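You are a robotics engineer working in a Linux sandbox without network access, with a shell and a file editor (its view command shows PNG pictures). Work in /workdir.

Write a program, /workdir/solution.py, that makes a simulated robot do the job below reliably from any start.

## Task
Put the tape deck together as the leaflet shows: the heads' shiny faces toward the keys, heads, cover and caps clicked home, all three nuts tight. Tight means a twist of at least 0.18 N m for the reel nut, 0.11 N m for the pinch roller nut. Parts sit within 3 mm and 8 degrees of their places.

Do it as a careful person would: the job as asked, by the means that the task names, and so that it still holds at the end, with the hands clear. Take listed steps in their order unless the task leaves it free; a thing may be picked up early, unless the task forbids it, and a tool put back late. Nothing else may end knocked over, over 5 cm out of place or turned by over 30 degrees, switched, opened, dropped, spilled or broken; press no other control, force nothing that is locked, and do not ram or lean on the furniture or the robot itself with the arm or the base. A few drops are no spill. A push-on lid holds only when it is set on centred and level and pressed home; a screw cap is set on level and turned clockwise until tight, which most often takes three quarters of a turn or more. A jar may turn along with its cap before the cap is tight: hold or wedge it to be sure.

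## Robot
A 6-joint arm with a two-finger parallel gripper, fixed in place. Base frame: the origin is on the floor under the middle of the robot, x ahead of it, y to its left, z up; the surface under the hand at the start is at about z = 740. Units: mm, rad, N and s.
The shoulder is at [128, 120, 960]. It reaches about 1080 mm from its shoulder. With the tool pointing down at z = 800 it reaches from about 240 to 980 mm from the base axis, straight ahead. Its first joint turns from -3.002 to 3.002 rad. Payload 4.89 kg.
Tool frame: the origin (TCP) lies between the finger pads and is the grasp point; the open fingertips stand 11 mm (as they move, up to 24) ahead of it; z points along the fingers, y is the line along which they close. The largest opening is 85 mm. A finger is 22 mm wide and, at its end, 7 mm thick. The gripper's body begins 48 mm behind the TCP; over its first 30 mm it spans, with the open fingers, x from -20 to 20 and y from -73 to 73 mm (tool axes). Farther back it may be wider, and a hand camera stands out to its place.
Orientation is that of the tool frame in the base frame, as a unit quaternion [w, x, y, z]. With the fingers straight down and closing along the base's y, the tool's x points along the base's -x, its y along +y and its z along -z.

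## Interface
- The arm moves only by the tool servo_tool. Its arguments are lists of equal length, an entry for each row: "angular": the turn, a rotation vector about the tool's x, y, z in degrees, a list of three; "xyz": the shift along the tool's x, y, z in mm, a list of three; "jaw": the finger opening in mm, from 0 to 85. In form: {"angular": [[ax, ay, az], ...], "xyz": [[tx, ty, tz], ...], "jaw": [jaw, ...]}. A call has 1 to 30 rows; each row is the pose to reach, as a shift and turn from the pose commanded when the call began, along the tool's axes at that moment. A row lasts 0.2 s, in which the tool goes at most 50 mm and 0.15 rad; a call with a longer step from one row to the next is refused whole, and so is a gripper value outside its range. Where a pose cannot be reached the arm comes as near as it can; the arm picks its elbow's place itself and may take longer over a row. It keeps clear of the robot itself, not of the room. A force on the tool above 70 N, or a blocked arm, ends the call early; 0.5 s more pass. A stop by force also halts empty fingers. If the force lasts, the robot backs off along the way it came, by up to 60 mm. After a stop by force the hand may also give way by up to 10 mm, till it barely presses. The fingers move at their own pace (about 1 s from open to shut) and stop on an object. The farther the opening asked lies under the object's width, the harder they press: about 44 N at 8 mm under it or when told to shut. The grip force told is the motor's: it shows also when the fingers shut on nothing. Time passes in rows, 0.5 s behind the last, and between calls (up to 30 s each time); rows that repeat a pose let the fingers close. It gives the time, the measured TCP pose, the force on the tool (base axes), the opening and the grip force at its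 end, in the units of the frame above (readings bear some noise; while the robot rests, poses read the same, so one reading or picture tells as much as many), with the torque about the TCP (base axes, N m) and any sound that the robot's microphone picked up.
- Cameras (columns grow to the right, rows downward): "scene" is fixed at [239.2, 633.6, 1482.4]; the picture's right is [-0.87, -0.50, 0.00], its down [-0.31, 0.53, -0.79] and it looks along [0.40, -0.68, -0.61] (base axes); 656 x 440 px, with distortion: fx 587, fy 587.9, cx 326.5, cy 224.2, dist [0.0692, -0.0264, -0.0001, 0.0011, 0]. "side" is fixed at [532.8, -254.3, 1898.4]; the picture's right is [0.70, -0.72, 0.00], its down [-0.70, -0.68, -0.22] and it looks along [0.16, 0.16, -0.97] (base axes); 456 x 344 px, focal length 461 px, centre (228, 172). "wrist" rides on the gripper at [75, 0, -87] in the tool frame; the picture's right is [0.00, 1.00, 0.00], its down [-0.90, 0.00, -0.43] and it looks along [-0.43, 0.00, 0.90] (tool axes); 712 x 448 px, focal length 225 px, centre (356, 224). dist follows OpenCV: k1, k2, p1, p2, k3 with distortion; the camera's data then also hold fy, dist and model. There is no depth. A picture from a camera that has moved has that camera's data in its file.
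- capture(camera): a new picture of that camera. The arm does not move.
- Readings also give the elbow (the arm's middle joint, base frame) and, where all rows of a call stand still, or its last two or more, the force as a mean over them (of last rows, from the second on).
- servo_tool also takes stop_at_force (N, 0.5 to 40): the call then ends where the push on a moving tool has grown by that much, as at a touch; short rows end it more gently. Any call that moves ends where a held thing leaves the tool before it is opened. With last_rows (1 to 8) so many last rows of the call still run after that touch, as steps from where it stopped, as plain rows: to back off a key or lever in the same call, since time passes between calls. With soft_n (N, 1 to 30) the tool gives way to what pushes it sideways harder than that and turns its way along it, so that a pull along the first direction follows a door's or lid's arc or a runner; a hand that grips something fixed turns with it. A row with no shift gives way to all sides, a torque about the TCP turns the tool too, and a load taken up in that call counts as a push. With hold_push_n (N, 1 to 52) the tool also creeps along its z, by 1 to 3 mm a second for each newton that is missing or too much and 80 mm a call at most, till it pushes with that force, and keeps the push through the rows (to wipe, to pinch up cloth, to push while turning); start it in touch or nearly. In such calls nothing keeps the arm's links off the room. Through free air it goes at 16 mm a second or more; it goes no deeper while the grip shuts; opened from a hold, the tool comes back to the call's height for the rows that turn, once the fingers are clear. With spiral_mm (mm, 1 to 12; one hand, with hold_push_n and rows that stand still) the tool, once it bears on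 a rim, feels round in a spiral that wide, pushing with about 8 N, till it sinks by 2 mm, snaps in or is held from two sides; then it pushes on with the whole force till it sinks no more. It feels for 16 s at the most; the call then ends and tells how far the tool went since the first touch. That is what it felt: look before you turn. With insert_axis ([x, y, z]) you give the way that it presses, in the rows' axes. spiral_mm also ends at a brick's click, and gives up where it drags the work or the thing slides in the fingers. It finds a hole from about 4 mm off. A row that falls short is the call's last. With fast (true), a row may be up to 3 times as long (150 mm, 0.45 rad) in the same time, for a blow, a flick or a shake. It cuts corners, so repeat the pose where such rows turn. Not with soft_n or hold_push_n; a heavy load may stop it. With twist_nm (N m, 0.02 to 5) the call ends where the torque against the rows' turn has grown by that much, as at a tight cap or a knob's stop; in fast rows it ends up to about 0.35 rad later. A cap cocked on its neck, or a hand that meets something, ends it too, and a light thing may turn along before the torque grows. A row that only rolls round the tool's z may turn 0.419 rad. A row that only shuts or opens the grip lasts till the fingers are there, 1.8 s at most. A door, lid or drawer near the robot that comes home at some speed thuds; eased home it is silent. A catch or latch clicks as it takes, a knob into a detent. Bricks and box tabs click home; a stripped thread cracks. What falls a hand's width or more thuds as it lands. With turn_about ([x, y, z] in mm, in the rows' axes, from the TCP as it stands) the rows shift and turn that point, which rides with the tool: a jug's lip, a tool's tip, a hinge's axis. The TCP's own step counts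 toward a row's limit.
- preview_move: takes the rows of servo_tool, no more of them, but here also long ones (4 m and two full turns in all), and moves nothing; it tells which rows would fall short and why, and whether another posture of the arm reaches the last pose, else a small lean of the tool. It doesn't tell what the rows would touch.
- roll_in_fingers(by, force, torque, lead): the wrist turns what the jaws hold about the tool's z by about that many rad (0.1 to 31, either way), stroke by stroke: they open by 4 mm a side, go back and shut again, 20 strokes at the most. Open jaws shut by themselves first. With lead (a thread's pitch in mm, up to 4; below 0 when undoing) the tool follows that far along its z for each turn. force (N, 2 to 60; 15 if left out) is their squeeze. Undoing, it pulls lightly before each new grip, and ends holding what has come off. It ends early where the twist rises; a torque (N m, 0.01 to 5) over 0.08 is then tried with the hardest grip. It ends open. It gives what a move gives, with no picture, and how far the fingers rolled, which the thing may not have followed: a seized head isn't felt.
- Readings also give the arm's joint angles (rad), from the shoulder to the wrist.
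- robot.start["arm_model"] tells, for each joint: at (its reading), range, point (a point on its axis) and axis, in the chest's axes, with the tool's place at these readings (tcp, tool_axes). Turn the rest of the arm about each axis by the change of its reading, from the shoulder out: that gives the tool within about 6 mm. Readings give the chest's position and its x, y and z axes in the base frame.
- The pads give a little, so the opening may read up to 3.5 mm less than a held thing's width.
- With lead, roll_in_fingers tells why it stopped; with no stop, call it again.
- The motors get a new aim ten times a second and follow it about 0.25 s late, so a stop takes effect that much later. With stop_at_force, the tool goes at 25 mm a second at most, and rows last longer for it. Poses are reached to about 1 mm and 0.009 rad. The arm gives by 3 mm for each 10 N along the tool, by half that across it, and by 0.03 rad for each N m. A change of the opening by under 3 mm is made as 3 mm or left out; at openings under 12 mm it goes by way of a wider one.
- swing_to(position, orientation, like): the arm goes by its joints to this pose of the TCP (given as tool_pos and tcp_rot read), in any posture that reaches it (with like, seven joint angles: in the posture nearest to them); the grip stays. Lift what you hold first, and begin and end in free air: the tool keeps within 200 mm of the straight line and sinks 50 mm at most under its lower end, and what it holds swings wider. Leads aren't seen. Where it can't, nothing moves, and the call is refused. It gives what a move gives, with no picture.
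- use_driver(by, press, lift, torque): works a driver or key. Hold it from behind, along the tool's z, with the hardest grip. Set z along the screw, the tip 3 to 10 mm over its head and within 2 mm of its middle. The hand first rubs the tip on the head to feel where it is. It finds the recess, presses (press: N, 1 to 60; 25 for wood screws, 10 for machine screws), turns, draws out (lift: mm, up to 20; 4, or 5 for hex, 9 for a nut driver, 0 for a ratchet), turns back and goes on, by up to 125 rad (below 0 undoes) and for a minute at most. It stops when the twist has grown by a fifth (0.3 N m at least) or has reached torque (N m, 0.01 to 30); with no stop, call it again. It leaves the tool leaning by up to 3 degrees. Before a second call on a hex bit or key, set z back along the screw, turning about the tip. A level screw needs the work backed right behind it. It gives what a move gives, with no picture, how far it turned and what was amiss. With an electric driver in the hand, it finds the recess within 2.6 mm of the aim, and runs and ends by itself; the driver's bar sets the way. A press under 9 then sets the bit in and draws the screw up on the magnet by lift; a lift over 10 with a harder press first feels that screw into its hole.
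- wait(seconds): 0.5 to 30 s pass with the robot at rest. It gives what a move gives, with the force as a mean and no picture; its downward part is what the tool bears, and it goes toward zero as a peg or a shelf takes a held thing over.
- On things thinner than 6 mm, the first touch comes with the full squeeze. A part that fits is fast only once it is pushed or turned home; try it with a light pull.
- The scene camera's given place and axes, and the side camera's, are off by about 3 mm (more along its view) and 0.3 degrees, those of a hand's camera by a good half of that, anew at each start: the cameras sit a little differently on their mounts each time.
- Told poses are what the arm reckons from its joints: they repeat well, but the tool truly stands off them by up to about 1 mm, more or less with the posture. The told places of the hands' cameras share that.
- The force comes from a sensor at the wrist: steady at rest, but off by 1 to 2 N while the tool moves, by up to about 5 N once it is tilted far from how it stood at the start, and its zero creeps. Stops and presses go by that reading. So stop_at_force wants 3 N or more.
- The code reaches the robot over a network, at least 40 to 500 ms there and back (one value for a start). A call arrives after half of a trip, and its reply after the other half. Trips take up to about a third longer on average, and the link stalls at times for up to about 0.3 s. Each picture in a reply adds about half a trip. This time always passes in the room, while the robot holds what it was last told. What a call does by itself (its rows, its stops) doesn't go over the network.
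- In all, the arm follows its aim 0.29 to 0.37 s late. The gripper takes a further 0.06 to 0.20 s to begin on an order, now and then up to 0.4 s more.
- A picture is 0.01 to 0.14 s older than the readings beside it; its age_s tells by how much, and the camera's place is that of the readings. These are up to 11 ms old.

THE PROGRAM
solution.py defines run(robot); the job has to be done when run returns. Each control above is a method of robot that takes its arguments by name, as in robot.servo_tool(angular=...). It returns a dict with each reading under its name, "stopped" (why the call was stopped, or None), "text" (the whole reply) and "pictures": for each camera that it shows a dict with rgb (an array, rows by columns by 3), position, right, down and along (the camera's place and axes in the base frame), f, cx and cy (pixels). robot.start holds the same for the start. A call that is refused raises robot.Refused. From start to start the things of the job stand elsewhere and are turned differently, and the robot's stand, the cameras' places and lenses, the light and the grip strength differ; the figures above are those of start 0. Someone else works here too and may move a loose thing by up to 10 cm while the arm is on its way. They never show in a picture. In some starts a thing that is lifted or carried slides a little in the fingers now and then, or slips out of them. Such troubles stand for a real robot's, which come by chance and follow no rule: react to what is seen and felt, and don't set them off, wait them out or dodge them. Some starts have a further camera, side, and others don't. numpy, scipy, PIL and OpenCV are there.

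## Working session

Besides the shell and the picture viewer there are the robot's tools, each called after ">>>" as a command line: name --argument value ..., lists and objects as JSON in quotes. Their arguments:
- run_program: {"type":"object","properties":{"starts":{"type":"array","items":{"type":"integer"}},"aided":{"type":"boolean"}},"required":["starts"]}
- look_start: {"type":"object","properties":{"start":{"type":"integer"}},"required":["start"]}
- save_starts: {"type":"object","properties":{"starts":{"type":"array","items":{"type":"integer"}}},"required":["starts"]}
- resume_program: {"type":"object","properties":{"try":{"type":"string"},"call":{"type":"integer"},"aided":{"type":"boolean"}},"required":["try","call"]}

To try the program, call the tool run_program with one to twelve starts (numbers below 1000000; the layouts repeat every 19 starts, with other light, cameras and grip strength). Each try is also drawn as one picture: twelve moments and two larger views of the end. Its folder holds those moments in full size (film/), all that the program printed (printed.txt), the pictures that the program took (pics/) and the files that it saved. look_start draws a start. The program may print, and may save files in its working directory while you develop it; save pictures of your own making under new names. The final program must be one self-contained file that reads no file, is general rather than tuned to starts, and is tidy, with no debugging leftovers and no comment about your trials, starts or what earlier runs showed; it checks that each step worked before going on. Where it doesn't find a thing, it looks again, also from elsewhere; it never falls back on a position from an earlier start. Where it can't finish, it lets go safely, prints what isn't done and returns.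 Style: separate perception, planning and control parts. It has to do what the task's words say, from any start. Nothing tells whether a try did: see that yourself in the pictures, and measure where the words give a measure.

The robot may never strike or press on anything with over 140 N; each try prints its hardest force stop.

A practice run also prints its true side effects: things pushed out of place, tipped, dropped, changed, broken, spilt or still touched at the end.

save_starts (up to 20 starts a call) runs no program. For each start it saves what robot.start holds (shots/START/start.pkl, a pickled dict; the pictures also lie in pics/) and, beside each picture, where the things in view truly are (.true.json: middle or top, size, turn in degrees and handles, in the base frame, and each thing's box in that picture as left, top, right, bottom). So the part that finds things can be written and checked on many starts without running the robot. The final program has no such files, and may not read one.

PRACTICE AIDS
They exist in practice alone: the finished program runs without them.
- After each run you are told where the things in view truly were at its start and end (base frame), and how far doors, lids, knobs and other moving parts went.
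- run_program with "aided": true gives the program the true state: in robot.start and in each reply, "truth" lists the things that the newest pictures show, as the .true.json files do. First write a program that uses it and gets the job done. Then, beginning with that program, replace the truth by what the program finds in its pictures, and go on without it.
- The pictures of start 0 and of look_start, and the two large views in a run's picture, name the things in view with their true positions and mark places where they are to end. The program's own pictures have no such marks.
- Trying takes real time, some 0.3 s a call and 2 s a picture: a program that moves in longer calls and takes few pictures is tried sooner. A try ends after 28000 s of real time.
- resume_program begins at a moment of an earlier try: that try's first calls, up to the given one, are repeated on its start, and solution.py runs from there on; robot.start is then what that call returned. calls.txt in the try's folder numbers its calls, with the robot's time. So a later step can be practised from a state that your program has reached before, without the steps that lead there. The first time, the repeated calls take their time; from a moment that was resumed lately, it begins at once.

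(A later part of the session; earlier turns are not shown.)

View /workdir/runs/019_start29/film.png

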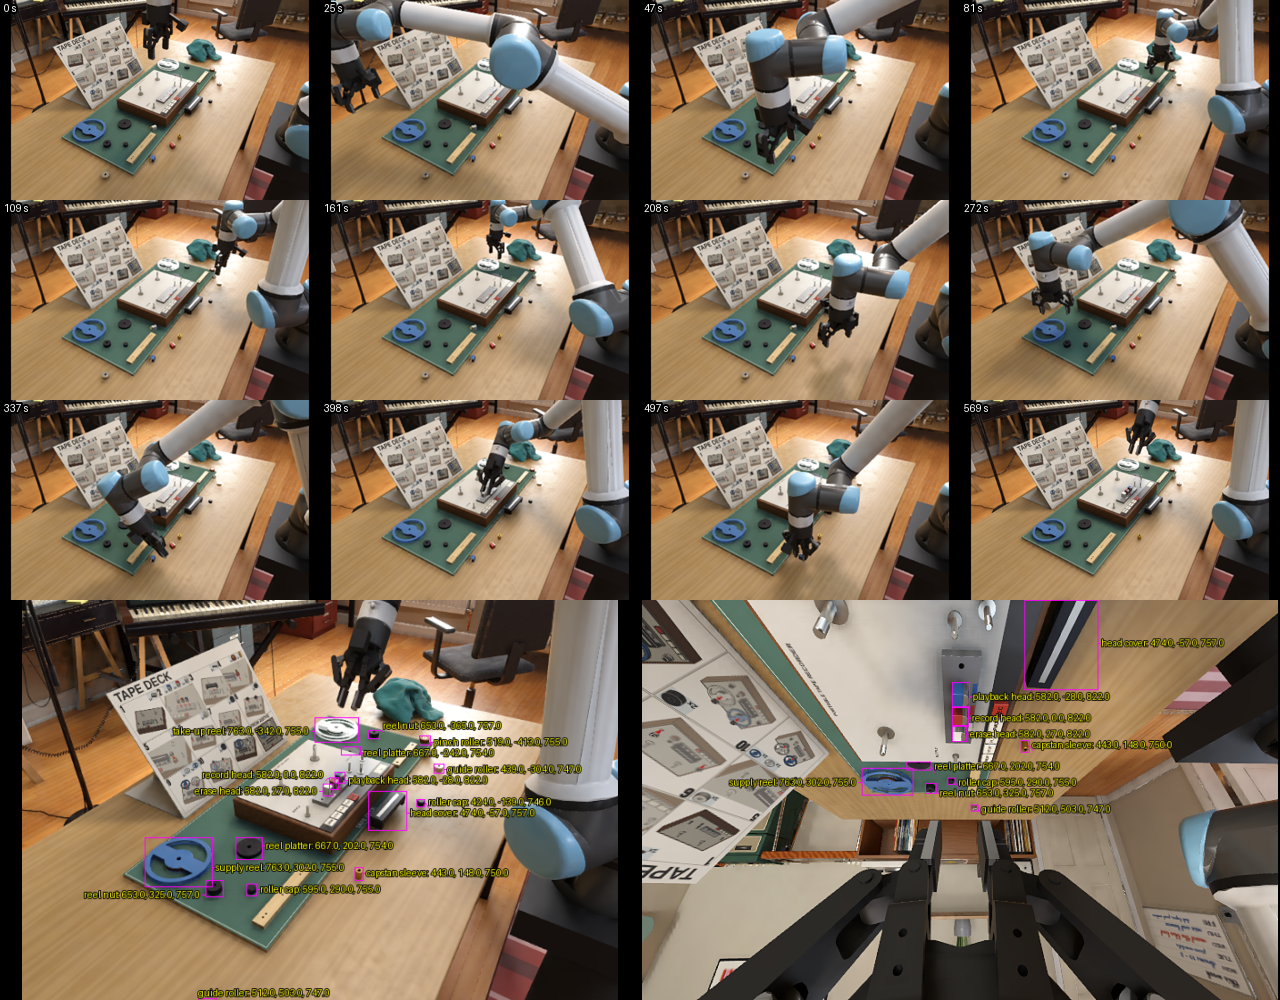

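```bash
cd /workdir; cat src/d1_space.py src/d2_moves.py
```

```text
# =====================================================================================
# Planning
# =====================================================================================

SHOULDER = np.array([60.0, 0, 960])   # where the arm's first two axes cross
UPPER_ARM, FOREARM, WRIST_SIDE, WRIST_LINK, TOOL_LENGTH = 425.0, 392.0, 134.0, 100.0, 242.0
ROLL_LIMIT = 170.0
STEEPEST = 60.0                       # the tool's largest lean


class Posture:
    """How the arm stands, elbow up, with the tool at a position and pointing one way."""

    def __init__(self, position, direction):
        self.wrist = position - TOOL_LENGTH * direction
        offset = self.wrist - SHOULDER
        radius = math.hypot(*offset[:2])
        swing = math.atan2(offset[1], offset[0]) - math.asin(min(1, WRIST_SIDE / radius))
        self.sideways = np.array([-math.sin(swing), math.cos(swing), 0])
        self.link = unit(cross(direction, self.sideways))
        self.unrolled = pose(position, np.array([-self.link, cross(self.link, direction), direction]).T)
        self.forearm_end = self.wrist - WRIST_LINK * self.link - WRIST_SIDE * self.sideways
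        self.span = np.linalg.norm(self.forearm_end - SHOULDER)
        self.spare = min((self.span - 190) / 6, UPPER_ARM + FOREARM - 6 - self.span, (radius - 260) / 6)

    def roll(self, tool):
        return heading(self.unrolled[:3, :3].T @ tool[:3, 0])

    def balls(self):
        """Centres and radii of balls that cover the wrist and the forearm."""
        outward = unit(self.forearm_end - SHOULDER)
        along = (UPPER_ARM ** 2 - FOREARM ** 2 + self.span ** 2) / (2 * self.span)
        elbow = SHOULDER + along * outward + math.sqrt(UPPER_ARM ** 2 - along ** 2) * cross(outward, self.sideways)
        centres = [self.wrist + 55 * self.unrolled[:3, 2], self.wrist, self.wrist - WRIST_LINK * self.link]
        centres += [self.forearm_end + share * (elbow - self.forearm_end) for share in (0, 0.2, 0.4, 0.6)]
        return np.array(centres), np.array([55, 70, 70, 70, 60, 60, 60])


def posture_of(tool):
    return Posture(tool[:3, 3], tool[:3, 2])


def roll_of(tool):
    return posture_of(tool).roll(tool)


def lean_of(tool):
    return angle_between(tool[:3, 2], -Z)


def reachable(tool, spare=0.0):
    posture = posture_of(tool)
    return posture.spare > spare and abs(posture.roll(tool)) < ROLL_LIMIT - spare / 2 and lean_of(tool) < STEEPEST + 6


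def within_reach(tool, spare=3.0):
    """The pose, shifted level toward the middle of the arm's range where it lies near a limit."""
    outward = unit((posture_of(tool).wrist - SHOULDER) * [1, 1, 0])
    shifted = [pose(step * outward) @ tool for size in range(0, 250, 10) for step in (size, -size)]
    return next((other for other in shifted if posture_of(other).spare > spare), tool)


def twist_between(a, b):
    return cv2.Rodrigues(a[:3, :3].T @ b[:3, :3])[0].ravel()


def stretch(start, end, step=45.0, step_angle=7.5):
    """Tool poses from `start` (left out) to `end` on a straight line, within the wrist's range."""
    twist, rolls = twist_between(start, end), (roll_of(start), roll_of(end))
    is_plain = np.linalg.norm(twist) < 0.3 and abs(rolls[1] - rolls[0]) < 180

    def at(share):
        position = start[:3, 3] + share * (end[:3, 3] - start[:3, 3])
        if is_plain:
            return placed(start @ small_motion([0, 0, 0, *share * twist]), position)
        direction = unit(start[:3, 2] + share * (end[:3, 2] - start[:3, 2]))
        return Posture(position, direction).unrolled @ turn(Z, rolls[0] + share * (rolls[1] - rolls[0]))

    count = max(1, math.ceil(np.linalg.norm(end[:3, 3] - start[:3, 3]) / step))
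    while True:
        poses = [at(i / count) for i in range(count + 1)]
        largest = math.degrees(max(np.linalg.norm(twist_between(a, b)) for a, b in zip(poses, poses[1:])))
        if largest <= step_angle:
            return poses[1:]
        count = math.ceil(count * largest / step_angle)


def detour(start, end):
    """A pose to pass through, in a list, if the straight way between two poses leaves the arm's range."""
    worst = min(stretch(start, end, 15), key=lambda tool: posture_of(tool).spare)
    return [] if posture_of(worst).spare > 0.5 else [within_reach(worst, 10)]


@lru_cache(None)
def hand_points(opening):
    """Points on the hand, and how far each should stay from things: the more, the farther back."""
    hand = hand_shape(opening)
    points = [hand.edges[:, :3], CAMERA_HOUSING.surface(6)[0], CAMERA_HOUSING.corners]
    for solid in hand.solids:
        spots, normals = solid.surface(8)
        points += [spots[hand.outside(spots + normals)], solid.corners[:8]]
    points = np.concatenate(points)
    return points, 0.6 + 0.04 * (finger_length(opening) - points[:, 2])


class Space:
    """A set of solids above the table, for telling how near something comes to them."""

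    def __init__(self, solids, floor):
        self.solids, self.floor = list(solids), floor
        self.lows = np.array([solid.corners.min(0) for solid in self.solids])
        self.highs = np.array([solid.corners.max(0) for solid in self.solids])

    def gap(self, points, margins=0.0, enough=25.0):
        """The least distance, less the points' margins; only values below `enough` are exact."""
        margins, columns = np.broadcast_to(margins, len(points)), points.T.copy()
        gap, reach = min(enough, (columns[2] - margins).min() - self.floor), enough + margins.max()
        lows, highs = self.lows - reach, self.highs + reach
        for i in np.nonzero(((lows < columns.max(1)) & (highs > columns.min(1))).all(1))[0]:
            near = np.nonzero(((columns > lows[i, :, None]) & (columns < highs[i, :, None])).all(0))[0]
            if len(near):
                gap = min(gap, (self.solids[i].distance(points[near]) - margins[near]).min())
        return gap

    def hand_gap(self, tool, opening, load=None, enough=25.0):
        """The gap left by the arm, the hand and the points `load` that it carries (tool frame)."""
        if not reachable(tool):
            return -np.inf
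        points, margins = hand_points(round(min(max(opening, 0), WIDEST)))
        gaps = [self.gap(moved(tool, points), margins, enough), self.gap(*posture_of(tool).balls(), enough)]
        if load is not None:
            gaps.append(self.gap(moved(tool, load), 0, enough))
        return min(gaps)

    def route(self, start, end, opening, load=None, margin=14.0):
        """Corner poses of the lowest clear way: up, across and down. None if there is none."""
        def is_clear(a, b, needed):
            return all(self.hand_gap(tool, opening, load, needed + 1) > needed for tool in stretch(a, b, 15))

        if self.hand_gap(end, opening, load) < -1.5:
            return None
        if is_clear(start, end, margin):
            return [end]
        lowest = min(start[2, 3], end[2, 3])
        leaving = max(-15, min(-1.5, self.hand_gap(start, opening, load) - 1))
        for height in np.arange(lowest + 20, self.floor + 420, 20):
            first, second = [within_reach(raised(tool, max(0, height - tool[2, 3]))) for tool in (start, end)]
            across = [first, *detour(first, second), second]
            if (all(is_clear(a, b, margin) for a, b in zip(across, across[1:]))
                    and is_clear(start, first, leaving) and is_clear(second, end, -1.5)):
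                return across + [end]
        return None

    def low_way(self, start, end, opening, load):
        """The corners of a level way toward `end` as far as it is clear, so that what slips won't fall far."""
        ways = []
        for lift in (0, 12, 24, 36):
            first = raised(start, lift)
            poses = stretch(first, placed(end, [*end[:2, 3], first[2, 3]]), 15)
            clear = list(takewhile(lambda tool: self.hand_gap(tool, opening, load, 13) > 12, poses))[:-1]
            if clear and first[2, 3] < end[2, 3] + 25:
                ways.append((np.linalg.norm(clear[-1][:3, 3] - first[:3, 3]) - 2 * lift, [first, clear[-1]]))
        return max(ways + [(30, [])], key=lambda way: way[0])[1]


def hand_at(eye, yaw, pitch=0.0):
    """The tool pose that brings the hand camera to `eye`."""
    tool = tool_down(yaw, pitch)
    return placed(tool, eye - tool[:3, :3] @ HAND_CAMERA)


def overhead_view(space, target, yaw, height):
    """A pose from which `target` lies in the middle of the view ahead of the fingers."""
    for pitch in (-6, 8, 20, 32):
        eye = target + moved(turn(Z, yaw), [-height * math.tan(math.radians(pitch + 4)), 0, height])
        tool = hand_at(eye, yaw, pitch)
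        if reachable(tool, 3) and space.hand_gap(tool, WIDEST) > 20:
            return tool
    return None


def deck_views(space, deck):
    """Views of the deck from four sides and two heights."""
    ahead = heading(deck[:3, 3] - SHOULDER) - 12
    views = [overhead_view(space, moved(deck, [0, -35, 60]), ahead + yaw, height)
             for yaw, height in ((-130, 230), (-45, 170), (45, 230), (130, 170))]
    return [view for view in views if view is not None]


def table_views(space, deck, height=290.0, yaw=0.0):
    """Views that between them show all of the table round the deck, most of it twice or more."""
    views = []
    for row, y in enumerate((100, -90, -280)):
        for x in np.array([-430, -150, 150, 430]) * (-1) ** row:
            views.append(overhead_view(space, moved(deck, [x, y, 0]), heading(deck[:3, 1]) + yaw, height))
    return [view for view in views if view is not None]


def views_round(space, middle):
    """Views that show the ground round a place from four sides."""
    ahead = heading(middle - SHOULDER)
    views = [overhead_view(space, middle + moved(turn(Z, ahead + angle), [80, 0, 0]), ahead + yaw, 240)
             for angle, yaw in ((45, 30), (135, 30), (225, -30), (315, -30))]
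    return [view for view in views if view is not None]


def close_views(space, site, target, radius, tool):
    """Three near views of a place, from the left, from above and from the right."""
    ring = target + offsets_around(radius, radius)
    plans = []
    for height in np.arange(max(140, 2.8 * radius), 300, 30):
        for yaw in heading(site.deck[:3, 0]) + np.arange(0, 360, 30):
            for pitch in (0, 18, 32):
                eyes = [target + height * moved(turn(Z, yaw), [-math.tan(math.radians(pitch + ahead)), side, 1])
                        for ahead, side in ((18, 0.6), (-8, 0), (18, -0.6))]
                hidden = np.mean([site.case.hides(ring, eye) for eye in eyes])
                cost = height / 40 + pitch / 15 + abs(wrapped(yaw - heading(-tool[:3, 0]))) / 100 + 15 * hidden
                plans.append((cost, eyes, yaw, pitch))
    for _, eyes, yaw, pitch in sorted(plans, key=lambda plan: plan[0]):
        views = [hand_at(eye, yaw, pitch) for eye in eyes]
        if all(reachable(view, 3) and space.hand_gap(view, WIDEST) > 18 for view in views):
            is_nearer = np.linalg.norm(views[0] - tool) < np.linalg.norm(views[-1] - tool)
            return views if is_nearer else views[::-1]
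    return []


APPROACH = 32.0           # the straight way along the fingers, to a part and away from it
SNUG, ROOMY = 6.0, 13.0   # how much wider than a part the fingers open
LEAST_CONTACT = 4.0
LEEWAY = 3.5              # how far above the ground a part may be let go
HOVER = 22.0              # the height from which a part is lowered onto the ground
REGRIP_COST = 3.0         # on the scale on which a plain, roomy grip costs about 2


class Grips:
    """All the ways to hold a kind of part, as tool poses in the part's frame."""

    def __init__(self, kind):
        self.kind = kind
        rows = [row for pinch in kind.pinches for sign in (1, -1) for angle in range(0, 360, 5)
                for row in self.at_angle(pinch, sign * pinch.across, angle)]
        self.holds, self.widths, self.costs = [np.array(column) for column in zip(*rows)]
        self.slants = np.degrees(np.arccos(np.clip(-self.holds[:, 2, 2], -1, 1)))
        self.is_axial = (self.slants < 1) & (np.abs(self.holds[:, :2, 3]).max(1) < 0.01)

    @staticmethod
    def at_angle(pinch, across, angle):
        """Pose, width and cost of the grips with one direction of the fingers: the less contact, the dearer."""
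        forward = moved(turn(across, angle), -pinch.along)
        rotation = np.stack([np.cross(across, forward), across, forward], 1)
        sideways, _, ahead = pinch.along @ rotation
        line, tip = spaced(-pinch.length / 2, pinch.length / 2, 0.25), finger_length(pinch.width)
        for side in (0, -3, 3):
            for depth in np.arange(-6, 7, 1.0):
                contact = ((np.abs(line * sideways - side) < 9) & (line * ahead < depth - 2 * abs(sideways))).sum() / 4
                if contact >= LEAST_CONTACT:
                    yield (pose(pinch.middle + rotation @ [side, 0, depth - tip], rotation), pinch.width,
                           14 / min(contact, 12) + 0.15 * abs(side) + pinch.cost)

    @lru_cache(None)
    def stances(self, up):
        """When `up` points up: each grip's cost by the hand's lean, and how high the hand stays over the part's foot."""
        upward = np.array(up) @ self.holds[:, :3, :3]
        lean, sideways = np.degrees(np.arccos(np.clip(-upward[:, 2], -1, 1))), np.degrees(np.arcsin(upward[:, 1] / 1.01))
        room = self.holds[:, :3, 3] @ up - (self.kind.rough.corners @ up).min()
        usable = lean <= STEEPEST
        for width in np.unique(self.widths):
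            corners = np.r_[hand_shape(round(width + SNUG)).corners, CAMERA_HOUSING.corners]
            which = usable & (self.widths == width)
            room[which] += (upward[which] @ corners.T).min(1)
        return np.where(usable, (lean / 28) ** 2 + (sideways / 20) ** 2, np.inf), room

    def likeness(self, frame, tools):
        """For each grip on a part at `frame`, how many of the tool poses it resembles."""
        count = np.zeros(len(self.holds))
        for tool in tools:
            hold = inverse(frame) @ tool
            count += ((np.linalg.norm(self.holds[:, :3, 3] - hold[:3, 3], axis=1) < 20)
                      & ((self.holds[:, :3, :3] * hold[:3, :3]).sum((1, 2)) > 2.7))
        return count

    @lru_cache(None)
    def fits_round(self, index):
        """Whether the open hand stays clear of the part itself."""
        points = moved(self.holds[index], hand_points(round(self.widths[index] + SNUG))[0])
        return min(solid.distance(points).min() for solid in self.kind.rough.solids) > 1


grips_of = lru_cache(None)(Grips)


def working_gap(space, tool, width, enough=6.0):
    """The least room that the hand has while it takes or leaves a part at this pose."""
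    gap = enough
    for spot, opening in ((tool, width + SNUG), (tool, width), (tool @ shift(z=-APPROACH), width + SNUG),
                          (raised(tool, 25), width)):
        gap = min(gap, space.hand_gap(spot, opening, enough=enough))
        if gap < -2:
            break
    return gap


def widest_opening(space, tool, width):
    """How far the fingers can open round a part here, to allow for an error in its place."""
    for opening in np.arange(width + ROOMY, width + SNUG, -2.0):
        if min(space.hand_gap(tool @ shift(z=-back), opening, enough=2) for back in (0, APPROACH / 2)) > 0.5:
            return opening
    return width + SNUG


class Station:
    """A pose of a part at which the hand is to take it or leave it; it may be let go up to `leeway` higher."""

    def __init__(self, space, kind, frame, seat=None, surcharge=0.0, leeway=0.0):
        self.space, self.grips, self.frame, self.seat = space, grips_of(kind), frame, seat
        costs, room = self.grips.stances(tuple(np.round(frame[2, :3], 3)))
        self.drops = np.clip(1.6 - room, 0, leeway)
        self.estimates = np.where(room + self.drops > 0.6, costs + surcharge + 0.7 * self.drops, np.inf)
        if seat is not None and seat.twist:
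            self.estimates[~self.grips.is_axial] = np.inf
        elif seat is not None:
            self.estimates += np.maximum(self.grips.slants - 42, 0) ** 2 / 40
        self.known = {}

    def gap(self, index):
        tool, width = raised(self.frame @ self.grips.holds[index], self.drops[index]), self.grips.widths[index]
        if not reachable(tool, 8):
            return -np.inf
        if self.seat is not None and self.seat.clicks:
            tool = raised(tool, 2 - self.drops[index])   # the last bit can be pressed from above
        return working_gap(self.space, tool, width)

    def cost(self, index):
        if index not in self.known:
            gap, width = self.gap(index), self.grips.widths[index]
            self.known[index] = self.estimates[index] + 4 * math.exp(-gap / 1.6) if gap > 0 else np.inf
            if gap > 0 and self.seat is None:
                opening = widest_opening(self.space, self.frame @ self.grips.holds[index], width)
                self.known[index] += 0.15 * (width + ROOMY - opening)
        return self.known[index]


@dataclass(eq=False)
class Move:
    """One pick and place: to a seat, or to a free place on the way there."""
    start: Station
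    end: Station
    hold: np.ndarray   # the tool's pose in the part's frame
    width: float
    cost: float


def cheapest(stations, index, limit):
    """The station where a grip costs least, and that cost, if it is below `limit`."""
    best = None
    for station in sorted(stations, key=lambda station: station.estimates[index]):
        if station.estimates[index] + 0.5 >= limit:
            break
        if station.cost(index) < limit:
            best, limit = station, station.cost(index)
    return best, limit


def best_move(starts, ends, slack=0.3, most_trials=1500, limit=np.inf):
    """The cheapest move from one of the starts to one of the ends, give or take `slack`, below `limit`."""
    if not ends:
        return None
    grips = starts[0].grips
    at_start, at_end = [np.min([station.estimates for station in stations], 0) for stations in (starts, ends)]
    bounds, best, limit = grips.costs + at_start + at_end, None, min(limit, 1e3)
    for index in np.argsort(bounds)[:most_trials]:
        if bounds[index] >= limit:
            break
        start, taking = cheapest(starts, index, limit - grips.costs[index] - at_end[index])
        if start is not None and grips.fits_round(index):
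            end, leaving = cheapest(ends, index, limit - grips.costs[index] - taking)
            if end is not None:
                best = Move(start, end, grips.holds[index], grips.widths[index], grips.costs[index] + taking + leaving)
                limit = best.cost - slack
    return best


def look_alikes(kind, frame):
    """The poses that leave a part just as it is; for a round one, the first has its y axis level."""
    if not kind.period:
        frame = frame @ turn(Z, heading(frame[2, :2]) if abs(frame[2, 2]) < 0.999 else 0)
    return [frame @ turn(Z, angle) for angle in np.arange(0, 360, kind.period or 15)]


def free_places(bench, part, count=2):
    """Level places with room all round, within easy reach and not far from the part."""
    site, kind = bench.site, part.kind
    points = site.grounded(moved(site.deck, grid(np.arange(-480, 441, 20), np.arange(-330, 181, 20)).reshape(-1, 3)))
    ring = offsets_around(kind.radius + 18, (kind.radius + 18) / 3)
    is_level = (site.height(points[:, None] + ring) == points[:, 2:]).all(1) & (points[:, 2] <= MAT_HEIGHT + 0.1)
    is_inside = WORK_AREA.at(site.deck).local(points)[:, 1] > kind.radius + 35 - WORK_AREA.half[1]
    points = points[is_level & is_inside]
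    solids = [solid for solid in bench.space(part).solids if solid is not site.mat]
    room = np.min([solid.distance(points + 10 * Z) + (40 if solid in site.strips else 0) for solid in solids], 0)
    stretch_out = np.linalg.norm(points[:, :2] - SHOULDER[:2], axis=1)
    scores = (np.minimum(room - kind.radius, 100) - 0.06 * np.linalg.norm(points - part.position, axis=1)
              - 0.4 * np.maximum(np.abs(stretch_out - 540) - 110, 0))
    scores[room < kind.radius + 12] = -np.inf
    places = []
    while len(places) < count and np.isfinite(scores).any():
        places.append(points[scores.argmax()])
        scores[np.linalg.norm(points - places[-1], axis=1) < 150] = -np.inf
    return places


def stages(bench, part, ups=None):
    """Poses in which the part can be set down safely, or with one of `ups` pointing up."""
    frames = []
    for place in free_places(bench, part):
        for up in ups or part.kind.stands:
            height = -(part.kind.rough.corners @ up).min()
            frames += [pose(place + height * Z) @ turn(Z, yaw) @ aligning(up, Z) for yaw in range(0, 360, 30)]
    return frames


def releases(space, kind, frame, surcharge=0.0):
    """Where a part can be let go so as to settle in a pose: a squat round one also rights itself from a tilt."""
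    stations = [Station(space, kind, frame, surcharge=surcharge, leeway=LEEWAY)]
    if kind.twins and not kind.period:
        for sign in (1, -1):
            tilted = frame @ turn(Y, sign * (25 if frame[2, 2] > 0.9 else 10))
            dip = moved(frame, kind.points)[:, 2].min() - moved(tilted, kind.points)[:, 2].min()
            stations.append(Station(space, kind, raised(tilted, dip), surcharge=surcharge + 2, leeway=LEEWAY))
    return stations


def lies_true(part):
    """Whether its tilt is known well enough to take it straight to its seat."""
    return not part.leans and (part.kind.period > 0 or part.frame[2, 2] > 0.99)


def plan_move(bench, part, seat=None):
    """The next move toward the seat, by way of regrips where they pay; without a seat, out of the way."""
    space, kind = bench.space(part), part.kind
    starts = [Station(space, kind, frame, surcharge=3 * grips_of(kind).likeness(frame, bench.failed_grips))
              for frame in look_alikes(kind, part.frame)]
    if seat is None:
        return best_move(starts, [end for frame in stages(bench, part) for end in releases(space, kind, frame)])
    ends = [Station(space, kind, frame, seat, leeway=2 * seat.clicks)
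            for frame in look_alikes(kind, bench.site.deck @ seat.frame)]
    best = best_move(starts, ends) if lies_true(part) else None
    least = min(np.min(end.estimates + end.grips.costs) for end in ends) + (7 if kind.period == 360 else 2)
    waiting = None
    while ends and (best is None or best.cost > least + REGRIP_COST + 2):
        waiting = [Station(space, kind, frame) for frame in stages(bench, part)] if waiting is None else waiting
        onward = [(stage, best_move([stage], ends, slack=1.0, most_trials=60)) for stage in waiting]
        least = min((step.cost + REGRIP_COST for _, step in onward if step), default=np.inf)
        onward = [(stage, step if step and step.cost < least + 3 else None) for stage, step in onward]
        ends = [end for stage, step in onward if step
                for end in releases(space, kind, stage.frame, step.cost + REGRIP_COST)]
        waiting = [stage for stage, step in onward if step is None]
        best = best_move(starts, ends, limit=best.cost if best else np.inf) or best
        least += 2
    return best


def plan_clearing(bench, part):
    """A neighbour that keeps the hand from a part, with the move that takes it away; or None."""
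    others = sorted(bench.parts(part), key=lambda other: np.linalg.norm(other.position - part.position))
    near = [other for other in others if other in bench.loose
            and np.linalg.norm(other.position - part.position) < other.kind.radius + 110]
    for count, other in enumerate(near, 1):
        space = bench.space(part, *near[:count])
        starts = [Station(space, part.kind, frame) for frame in look_alikes(part.kind, part.frame)]
        if best_move(starts, starts[:1] + [Station(space, part.kind, frame) for frame in stages(bench, part)], 9):
            move = plan_move(bench, other)
            if move is not None:
                return other, move
    return None


def plan_resting(bench, part, hold, width, tool):
    """The best pose in which to let go of a part that is in the hand, which now stands at `tool`."""
    space, load = bench.space(part), moved(inverse(hold), part.kind.points)
    as_it_hangs = -hold[:3, 2]
    for ups, drops in ((part.kind.stands, (0, 3)), (part.kind.rests, (0, 3, 6)), ([as_it_hangs], (0, 3, 6, 10))):
        frames = sorted(stages(bench, part, ups), key=lambda frame: round(lean_of(frame @ hold) / 5))
        for frame in [raised(frame, drop) for drop in drops for frame in frames]:
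            if (reachable(frame @ hold, 8) and working_gap(space, frame @ hold, width) > 0
                    and space.route(tool, raised(frame @ hold, HOVER), width, load)):
                return frame
    return None


def plan_strokes(space, kind, frame):
    """For a nut whose seat is at `frame`: the tool's pose where a stroke begins, and how far it may turn."""
    width = kind.pinches[0].width
    tool = placed(tool_down(), moved(frame, [0, 0, finger_length(width) - 2]))
    tools = [posture_of(tool).unrolled @ turn(Z, roll) for roll in range(-160, 161, 5)]
    is_clear = [space.hand_gap(tool, width + 11, enough=2) > 1.5 for tool in tools]
    spans = [5 * min(len(list(takewhile(bool, is_clear[i:]))) - 1, 32) for i in range(len(tools))]
    best = max(range(len(tools)), key=lambda i: spans[i] - 0.01 * abs(5 * i + spans[i] / 2 - 160))
    if spans[best] < 20:
        raise Trouble(f"there is no room to turn the {kind.name}")
    return tools[best], spans[best]


def most_urgent(bench, seats):
    """Of a step's open seats, the one to work on: a hand that leans with a head should do so over empty seats."""
    def rank(seat):
        parts = bench.of_kind(seat.kind)
        if any(bench.site.height(part.position[None])[0] > MAT_HEIGHT + 50 for part in parts):
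            return -200   # it lies on the deck, in the way of the others
        if seat.kind.period != 360 or not parts:
            return 0
        up = parts[0].frame[2, :3]
        return -100 if abs(up[0]) < 0.7 else np.sign(up[0]) * (seat.frame[0, 3] - HEAD_PLATE.frame[0, 3])

    return min(seats, key=rank)
```

```bash
cd /workdir; cat dev/lib.py dev/t14.py dev/ed.py; cat src/a_geometry.py
```

```text
import pickle,time,json,glob,sys,os
for f in sorted(glob.glob('/workdir/src/[a-e]*.py')): exec(compile(open(f).read(),f,'exec'))
sys.path.insert(0,'/workdir/dev')
from off import load, save
np.set_printoptions(suppress=True,precision=2,linewidth=200)
def loadrun(d):
    d=glob.glob(f'/workdir/runs/{d}')[0]
    deck,mount,log=pickle.load(open(d+'/log.pkl','rb'))
    fs=sorted(glob.glob(d+'/pics/*wrist.png'))[1:]
    out=[]
    for f,l in zip(fs,log):
        p=Picture(load(f),mount,[s.at(l[1]) for s in hand_shape(round(min(85,l[2]))).solids]); p.tag=l[0]; p.file=f; p.log=l; out.append(p)
    return deck,mount,out
def overlay(p,sh,T,sc=8,w=32,c=None,h=None):
    c=p.project(T[:3,3] if c is None else c); h=h or w; x0,y0=int(c[0])-w,int(c[1])-h
    im=cv2.warpAffine(p.rgb,np.array([[sc,0,-x0*sc],[0,sc,-y0*sc]],float),(int(2*w*sc),int(2*h*sc)),flags=cv2.INTER_CUBIC)
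    if sh is not None:
      for q in (p.project(visible_edges(p,sh,T)[0])-[x0,y0])*sc:
        if 0<=q[0]<im.shape[1]-1 and 0<=q[1]<im.shape[0]-1: im[int(q[1]):int(q[1])+1+(sc>3),int(q[0]):int(q[0])+1+(sc>3)]=(0,255,0)
    return im
def S(step=2.03): return Shape([],step,hidden=[box((0,1),(0,1),(-999,-998))])
def groups(ps):
    out=[]
    for p in ps:
        if isinstance(p.tag,str): continue
        if out and np.allclose(out[-1][0],p.tag[0]): out[-1][2].append(p)
        else: out.append([p.tag[0],p.tag[1],[p]])
    return out
def truth(s):
    out=[]
    for f in glob.glob(f'/workdir/shots/{s}/pics/*.true.json'):
        for t in json.load(open(f))['things']:
            if not any(t['centre']==o['centre'] for o in out): out.append(t)
    return out
def near(ps,c): return min(groups(ps),key=lambda g:np.linalg.norm(g[0]-c))[2]
BY={k.name:k for k in KINDS}
def loadsite(d):
    deck,mount,ps=loadrun(d); c='/tmp/cal_'+d+'.pkl'
    if not os.path.exists(c):
        for p in ps: p.frame=p.told
        pickle.dump(calibrate(ps[:16],placed(deck,[*deck[:2,3],749.])),open(c,'wb'))
    deck,mount=pickle.load(open(c,'rb'))
    for p in ps: p.frame=p.told@mount; p.tidy()
    site=Site(deck,white_of(ps[:4],deck))
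    for p in ps: p.blockers.append(site.case)
    return site,ps
class Run:
    def __init__(s,d):
        s.d=glob.glob(f'/workdir/runs/{d}')[0]; s.log=pickle.load(open(s.d+'/pics.pkl','rb')) if os.path.exists(s.d+'/pics.pkl') else []
        s.fs=sorted(glob.glob(s.d+'/pics/*wrist.png')); s.fs=s.fs[len(s.fs)-len(s.log):]
        s.states=sorted(int(os.path.basename(f)[5:-4]) for f in glob.glob(s.d+'/state*.pkl'))
    def bench(s,call=10**9):
        n=max([k for k in s.states if k<=call] or s.states[:1]); deck,white,s.mount,loose,mounted,clutter=pickle.load(open(f'{s.d}/state{n}.pkl','rb'))
        b=Bench(Site(deck,white)); b.loose=[Part(BY[l[0]],*l[1:]) for l in loose]; b.clutter=[Spot(c) for c in clutter]
        for st in STEPS:
            for seat in st:
                if seat.name in mounted: b.mounted[seat]=Part(seat.kind,deck@seat.frame)
        return b
    def pic(s,n):
        tool,gap,tr,call=s.log[n-1]; b=s.bench(call)
        p=Picture(load(s.fs[n-1]),s.mount,[x.at(tool) for x in hand_shape(round(min(85,max(0,gap)))).solids]+[b.site.case]); p.tool,p.gap,p.truth,p.bench,p.call=tool,gap,tr,b,call
        return p
SEAT={s.name:s for st in STEPS for s in st}
def show(rows): 
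    w=max(sum(i.shape[1] for i in r) for r in rows)
    rows=[np.hstack(r) for r in rows]; cv2.imwrite('/tmp/a.png',np.vstack([np.pad(r,((0,0),(0,w-r.shape[1]),(0,0))) for r in rows])[...,::-1])
exec(open('/workdir/dev/lib.py').read())
def simulate(b,verbose=False):
    for step in STEPS:
        todo=[s for s in step if s not in b.mounted]; n=0
        while todo:
            seat=most_urgent(b,todo); ps=b.of_kind(seat.kind); t0=time.time(); n+=1
            m=ps and n<12 and plan_move(b,ps[0],seat)
            if not m:
                if ps: print('  ',seat.name,'NONE'); b.forget(ps[0])
                todo.remove(seat); b.mounted[seat]=Part(seat.kind,b.site.deck@seat.frame); continue
            part=ps[0]; i=[i for i,h in enumerate(m.start.grips.holds) if np.array_equal(h,m.hold)][0]
            if m.cost>5 or verbose: print('  ',seat.name,f'{lean_of(m.start.frame@m.hold):.0f}>{lean_of(m.end.frame@m.hold):.0f} w{m.width:.0f} g{m.start.gap(i):.1f},{m.end.gap(i):.1f} d{m.end.drops[i]:.1f} c{m.cost:.1f}','SEAT' if m.end.seat else m.end.frame[2,:3].round(1),f'{time.time()-t0:.0f}s',flush=True)
            b.forget(part)
            if m.end.seat: todo.remove(seat); b.mounted[seat]=Part(seat.kind,m.end.frame)
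            else:
                up=m.end.frame[2,:3]; k=np.round(up); F=m.end.frame@aligning(k,up); F[2,3]=b.site.height(F[None,:3,3])[0]-(part.kind.rough.corners@k).min(); b.loose.insert(0,Part(part.kind,F))
if __name__=='__main__':
  for s in map(int,sys.argv[1:]):
    deck,mount=pickle.load(open(f'/tmp/cal_011_start{s}.pkl','rb')); b=Bench(Site(deck))
    for n,F,l in pickle.load(open(f'/tmp/parts{s}.pkl','rb')): b.add(Part(BY[n],F,leans=l))
    print('start',s); simulate(b)
def edit(f):
    global s,cur
    cur='/workdir/src/'+f; s=open(cur).read()
def rep(a,b):
    global s
    assert a in s,a
    s=s.replace(a,b,1); open(cur,'w').write(s)
def between(a,b,new):
    global s
    i=s.index(a); j=s.index(b,i) if b else len(s); s=s[:i]+new+s[j:]; open(cur,'w').write(s)
"""Put the tape deck together.

Sections: geometry, models of the things, perception, planning, control, the job.
Lengths are in mm, forces in N and angles in degrees unless a name says otherwise.
Poses are 4 x 4 matrices in the base frame.
"""
import math
from dataclasses import dataclass, field
from functools import cached_property, lru_cache
from itertools import takewhile

import cv2
import numpy as np
from scipy.spatial.transform import Rotation

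# =====================================================================================
# Geometry
# =====================================================================================

X, Y, Z = np.eye(3)


class Trouble(Exception):
    """A step did not work out."""


def unit(vectors):
    vectors = np.asarray(vectors, float)
    return vectors / np.maximum(np.linalg.norm(vectors, axis=-1, keepdims=True), 1e-9)


def cross(a, b):
    """The cross product of two single vectors."""
    return np.array([a[1] * b[2] - a[2] * b[1], a[2] * b[0] - a[0] * b[2], a[0] * b[1] - a[1] * b[0]])


def pose(position=(0, 0, 0), rotation=None):
    matrix = np.eye(4)
    matrix[:3, 3] = position
    if rotation is not None:
        matrix[:3, :3] = rotation
    return matrix


def shift(x=0.0, y=0.0, z=0.0):
    return pose((x, y, z))


def turn(axis, degrees):
    return pose(rotation=cv2.Rodrigues(unit(axis) * math.radians(degrees))[0])


def small_motion(vector):
    """The pose for a shift (first three entries) and a rotation vector in rad (last three)."""
    return pose(vector[:3], cv2.Rodrigues(np.array(vector[3:], float))[0])


def inverse(frame):
    return pose(-frame[:3, :3].T @ frame[:3, 3], frame[:3, :3].T)


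def moved(frame, points):
    return np.asarray(points, float) @ frame[:3, :3].T + frame[:3, 3]


def placed(frame, position):
    """The same orientation at another position."""
    return pose(position, frame[:3, :3])


def raised(frame, height):
    return shift(z=height) @ frame


def angle_between(a, b):
    return math.degrees(math.acos(np.clip(unit(a) @ unit(b), -1, 1)))


def aligning(a, b):
    """The shortest turn that brings direction a onto direction b."""
    axis = np.cross(a, b)
    if np.linalg.norm(axis) < 1e-9:
        axis = np.cross(a, X if abs(unit(a)[0]) < 0.9 else Y)
    return turn(axis, angle_between(a, b))


def wrapped(degrees):
    return (degrees + 180) % 360 - 180


def heading(vector):
    return math.degrees(math.atan2(vector[1], vector[0]))


def tool_down(yaw=0.0, pitch=0.0):
    """Fingers down; a positive pitch swings the hand camera's side toward the table."""
    return turn(Z, yaw) @ turn(Y, 180 - pitch)


class Solid:
    """A box or an upright elliptic cylinder with half sizes `half` in its own frame."""

    def __init__(self, frame, half, is_round=False, colour=None):
        self.frame, self.half = frame, np.array(half, float)
        self.is_round, self.colour = is_round, colour

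    def local(self, points):
        return (points - self.frame[:3, 3]) @ self.frame[:3, :3]

    def distance(self, points):
        """Distance of points from the surface, negative inside."""
        points = self.local(points)
        excess = np.abs(points) - self.half
        if self.is_round:
            radial = np.linalg.norm(points[..., :2] / self.half[:2], axis=-1) - 1
            excess = np.stack([radial * self.half[:2].min(), excess[..., 2]], -1)
        return np.linalg.norm(np.maximum(excess, 0), axis=-1) + np.minimum(excess.max(-1), 0)

    def hides(self, points, eyes):
        """Whether the solid stands between points and eyes (the two broadcast)."""
        half = np.maximum(self.half - 0.2, 0.05)
        start = self.local(points) / half
        way = self.local(eyes) / half - start
        way = np.where(np.abs(way) < 1e-9, 1e-9, way)
        slabs = slice(2, 3) if self.is_round else slice(0, 3)
        a, b = (-1 - start[..., slabs]) / way[..., slabs], (1 - start[..., slabs]) / way[..., slabs]
        enter, leave = np.minimum(a, b).max(-1), np.maximum(a, b).min(-1)
        if self.is_round:
            square = (way[..., :2] ** 2).sum(-1)
            middle = -(start[..., :2] * way[..., :2]).sum(-1) / square
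            spread = middle ** 2 - ((start[..., :2] ** 2).sum(-1) - 1) / square
            spread = np.sqrt(np.maximum(spread, 0))
            enter, leave = np.maximum(enter, middle - spread), np.minimum(leave, middle + spread)
        return np.maximum(enter, 0) < np.minimum(leave, 1)

    def outline(self, count=24):
        """Corners of the cross-section, counter-clockwise."""
        if not self.is_round:
            return np.array([[1, -1], [1, 1], [-1, 1], [-1, -1]]) * self.half[:2]
        angles = np.arange(count) * 2 * np.pi / count
        return np.stack([np.cos(angles), np.sin(angles)], 1) * self.half[:2]

    @cached_property
    def corners(self):
        return moved(self.frame, [[x, y, side * self.half[2]]
                                  for x, y in self.outline() for side in (-1, 1)])

    def surface(self, step):
        """Points spread over the surface about `step` apart, with their normals."""
        points, normals = [], []
        ring = self.outline(max(8, int(2 * np.pi * self.half[:2].max() / step)))
        xs, ys, zs = [spaced(-h, h, step) for h in self.half]
        for a, b in zip(ring, np.roll(ring, -1, 0)):
            length = np.linalg.norm(b - a)
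            for share in spaced(0, 1, step / length):
                points += [[*(a + share * (b - a)), z] for z in zs]
                normals += [[(b - a)[1] / length, (a - b)[0] / length, 0]] * len(zs)
        for x in xs:
            for y in ys:
                if not self.is_round or math.hypot(x / self.half[0], y / self.half[1]) < 0.9:
                    points += [[x, y, self.half[2]], [x, y, -self.half[2]]]
                    normals += [Z, -Z]
        return moved(self.frame, points), np.array(normals) @ self.frame[:3, :3].T

    def at(self, frame):
        return Solid(frame @ self.frame, self.half, self.is_round, self.colour)

    def grown(self, amount):
        return Solid(self.frame, self.half + amount, self.is_round, self.colour)


def spaced(start, end, step):
    """Middles of equal pieces, about `step` long, of an interval."""
    count = max(1, round(abs(end - start) / step))
    return start + (np.arange(count) + 0.5) * (end - start) / count


def box(xs, ys, zs, colour=None):
    limits = np.array([xs, ys, zs], float)
    return Solid(pose(limits.mean(1)), np.abs(limits[:, 1] - limits[:, 0]) / 2, False, colour)


def cylinder(radius, zs, x=0.0, y=0.0, colour=None):
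    half = [*np.broadcast_to(radius, 2), abs(zs[1] - zs[0]) / 2]
    return Solid(shift(x, y, sum(zs) / 2), half, True, colour)


class Shape:
    """Solids and painted marks, with samples of the edges that a picture can show."""

    def __init__(self, solids, step=2.0, hidden=()):
        self.solids, self.step = list(solids) + list(hidden), step
        self._samples = []
        for solid in solids:
            self._add_solid(solid)

    def _add_solid(self, solid):
        count = int(np.clip(2 * np.pi * solid.half[:2].max() / self.step, 12, 90))
        ring, height, rotation = solid.outline(count), solid.half[2], solid.frame[:3, :3]
        sides = unit(np.c_[np.roll(ring, -1, 0) - ring, np.zeros(len(ring))])
        normals = np.cross(sides, Z) @ rotation.T
        bulge = 1 / math.cos(math.pi / count) if solid.is_round else 1
        for i, (a, b) in enumerate(zip(ring, np.roll(ring, -1, 0))):
            for side in (-1, 1):
                self.line(*moved(solid.frame, [[*a * bulge, side * height], [*b * bulge, side * height]]),
                          normals[i], side * rotation[:, 2])
            self.line(*moved(solid.frame, [[*a, -height], [*a, height]]),
                      normals[i - 1], normals[i], solid.is_round)

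    def line(self, a, b, normal=Z, other=None, smooth=False):
        """An edge between two faces; a smooth one shows only where it is on the outline."""
        a, b = np.array(a, float), np.array(b, float)
        shares = spaced(0, 1, self.step / np.linalg.norm(b - a))
        for share in shares:
            self._samples.append([*(a + share * (b - a)), *(b - a) / len(shares), *normal,
                                  *(normal if other is None else other), smooth])
        return self

    def rectangle(self, xs, ys, z):
        ring = [[xs[0], ys[0], z], [xs[1], ys[0], z], [xs[1], ys[1], z], [xs[0], ys[1], z]]
        for a, b in zip(ring, ring[1:] + ring[:1]):
            self.line(a, b)
        return self

    def circle(self, radius, z, x=0.0, y=0.0, normal=Z, arc=(0, 360)):
        span = math.radians(arc[1] - arc[0])
        count = max(12, round(radius * span / self.step))
        angles = math.radians(arc[0]) + np.arange(count + 1) * span / count
        radius /= math.cos(span / count / 2)
        ring = np.stack([x + radius * np.cos(angles), y + radius * np.sin(angles), z + 0 * angles], 1)
        for a, b in zip(ring, ring[1:]):
            self.line(a, b, normal)
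        return self

    def outside(self, points):
        return np.min([solid.distance(points) for solid in self.solids], 0) > 0

    @cached_property
    def edges(self):
        """Rows of point, tangent (as long as the sample), the two face normals and smoothness."""
        samples = np.array(self._samples, float)
        points, first, second = samples[:, :3], samples[:, 6:9], samples[:, 9:12]
        return samples[self.outside(points + 0.5 * first - 0.2 * second)
                       & self.outside(points + 0.5 * second - 0.2 * first)]

    @cached_property
    def faces(self):
        """Rows of point, normal, area and colour for samples on the coloured solids."""
        rows = [np.zeros((0, 8))]
        for solid in self.solids:
            if solid.colour:
                points, normals = solid.surface(1.2 * self.step)
                x, y, z = 2 * solid.half
                area = (math.pi / 4 if solid.is_round else 1) * 2 * (x * y + y * z + z * x) / len(points)
                rows.append(np.c_[points, normals, np.tile([area, solid.colour], (len(points), 1))])
        rows = np.concatenate(rows)
        return rows[self.outside(rows[:, :3] + 0.05 * rows[:, 3:6])]

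    @cached_property
    def corners(self):
        return np.concatenate([solid.corners for solid in self.solids])

    def unhidden(self, points, eyes, facing):
        """Of the eye and point pairs marked in `facing`, those that no own solid comes between."""
        eye, point = np.nonzero(facing)
        for solid in self.solids if len(self.solids) > 1 else ():
            clear = ~solid.hides(points[point], eyes[eye])
            eye, point = eye[clear], point[clear]
        return eye, point

    def edges_seen(self, eyes):
        """Index pairs (eye, edge sample) that see each other; eyes are in the shape's frame."""
        edges = self.edges
        first, second = [eyes @ normals.T > (edges[:, :3] * normals).sum(1)
                         for normals in (edges[:, 6:9], edges[:, 9:12])]
        return self.unhidden(edges[:, :3], eyes, np.where(edges[:, 12] > 0, first ^ second, first | second))

    def faces_seen(self, eyes):
        """Index pairs (eye, face sample) that see each other."""
        points, normals = self.faces[:, :3], self.faces[:, 3:6]
        return self.unhidden(points, eyes, eyes @ normals.T > (points * normals).sum(1))
```

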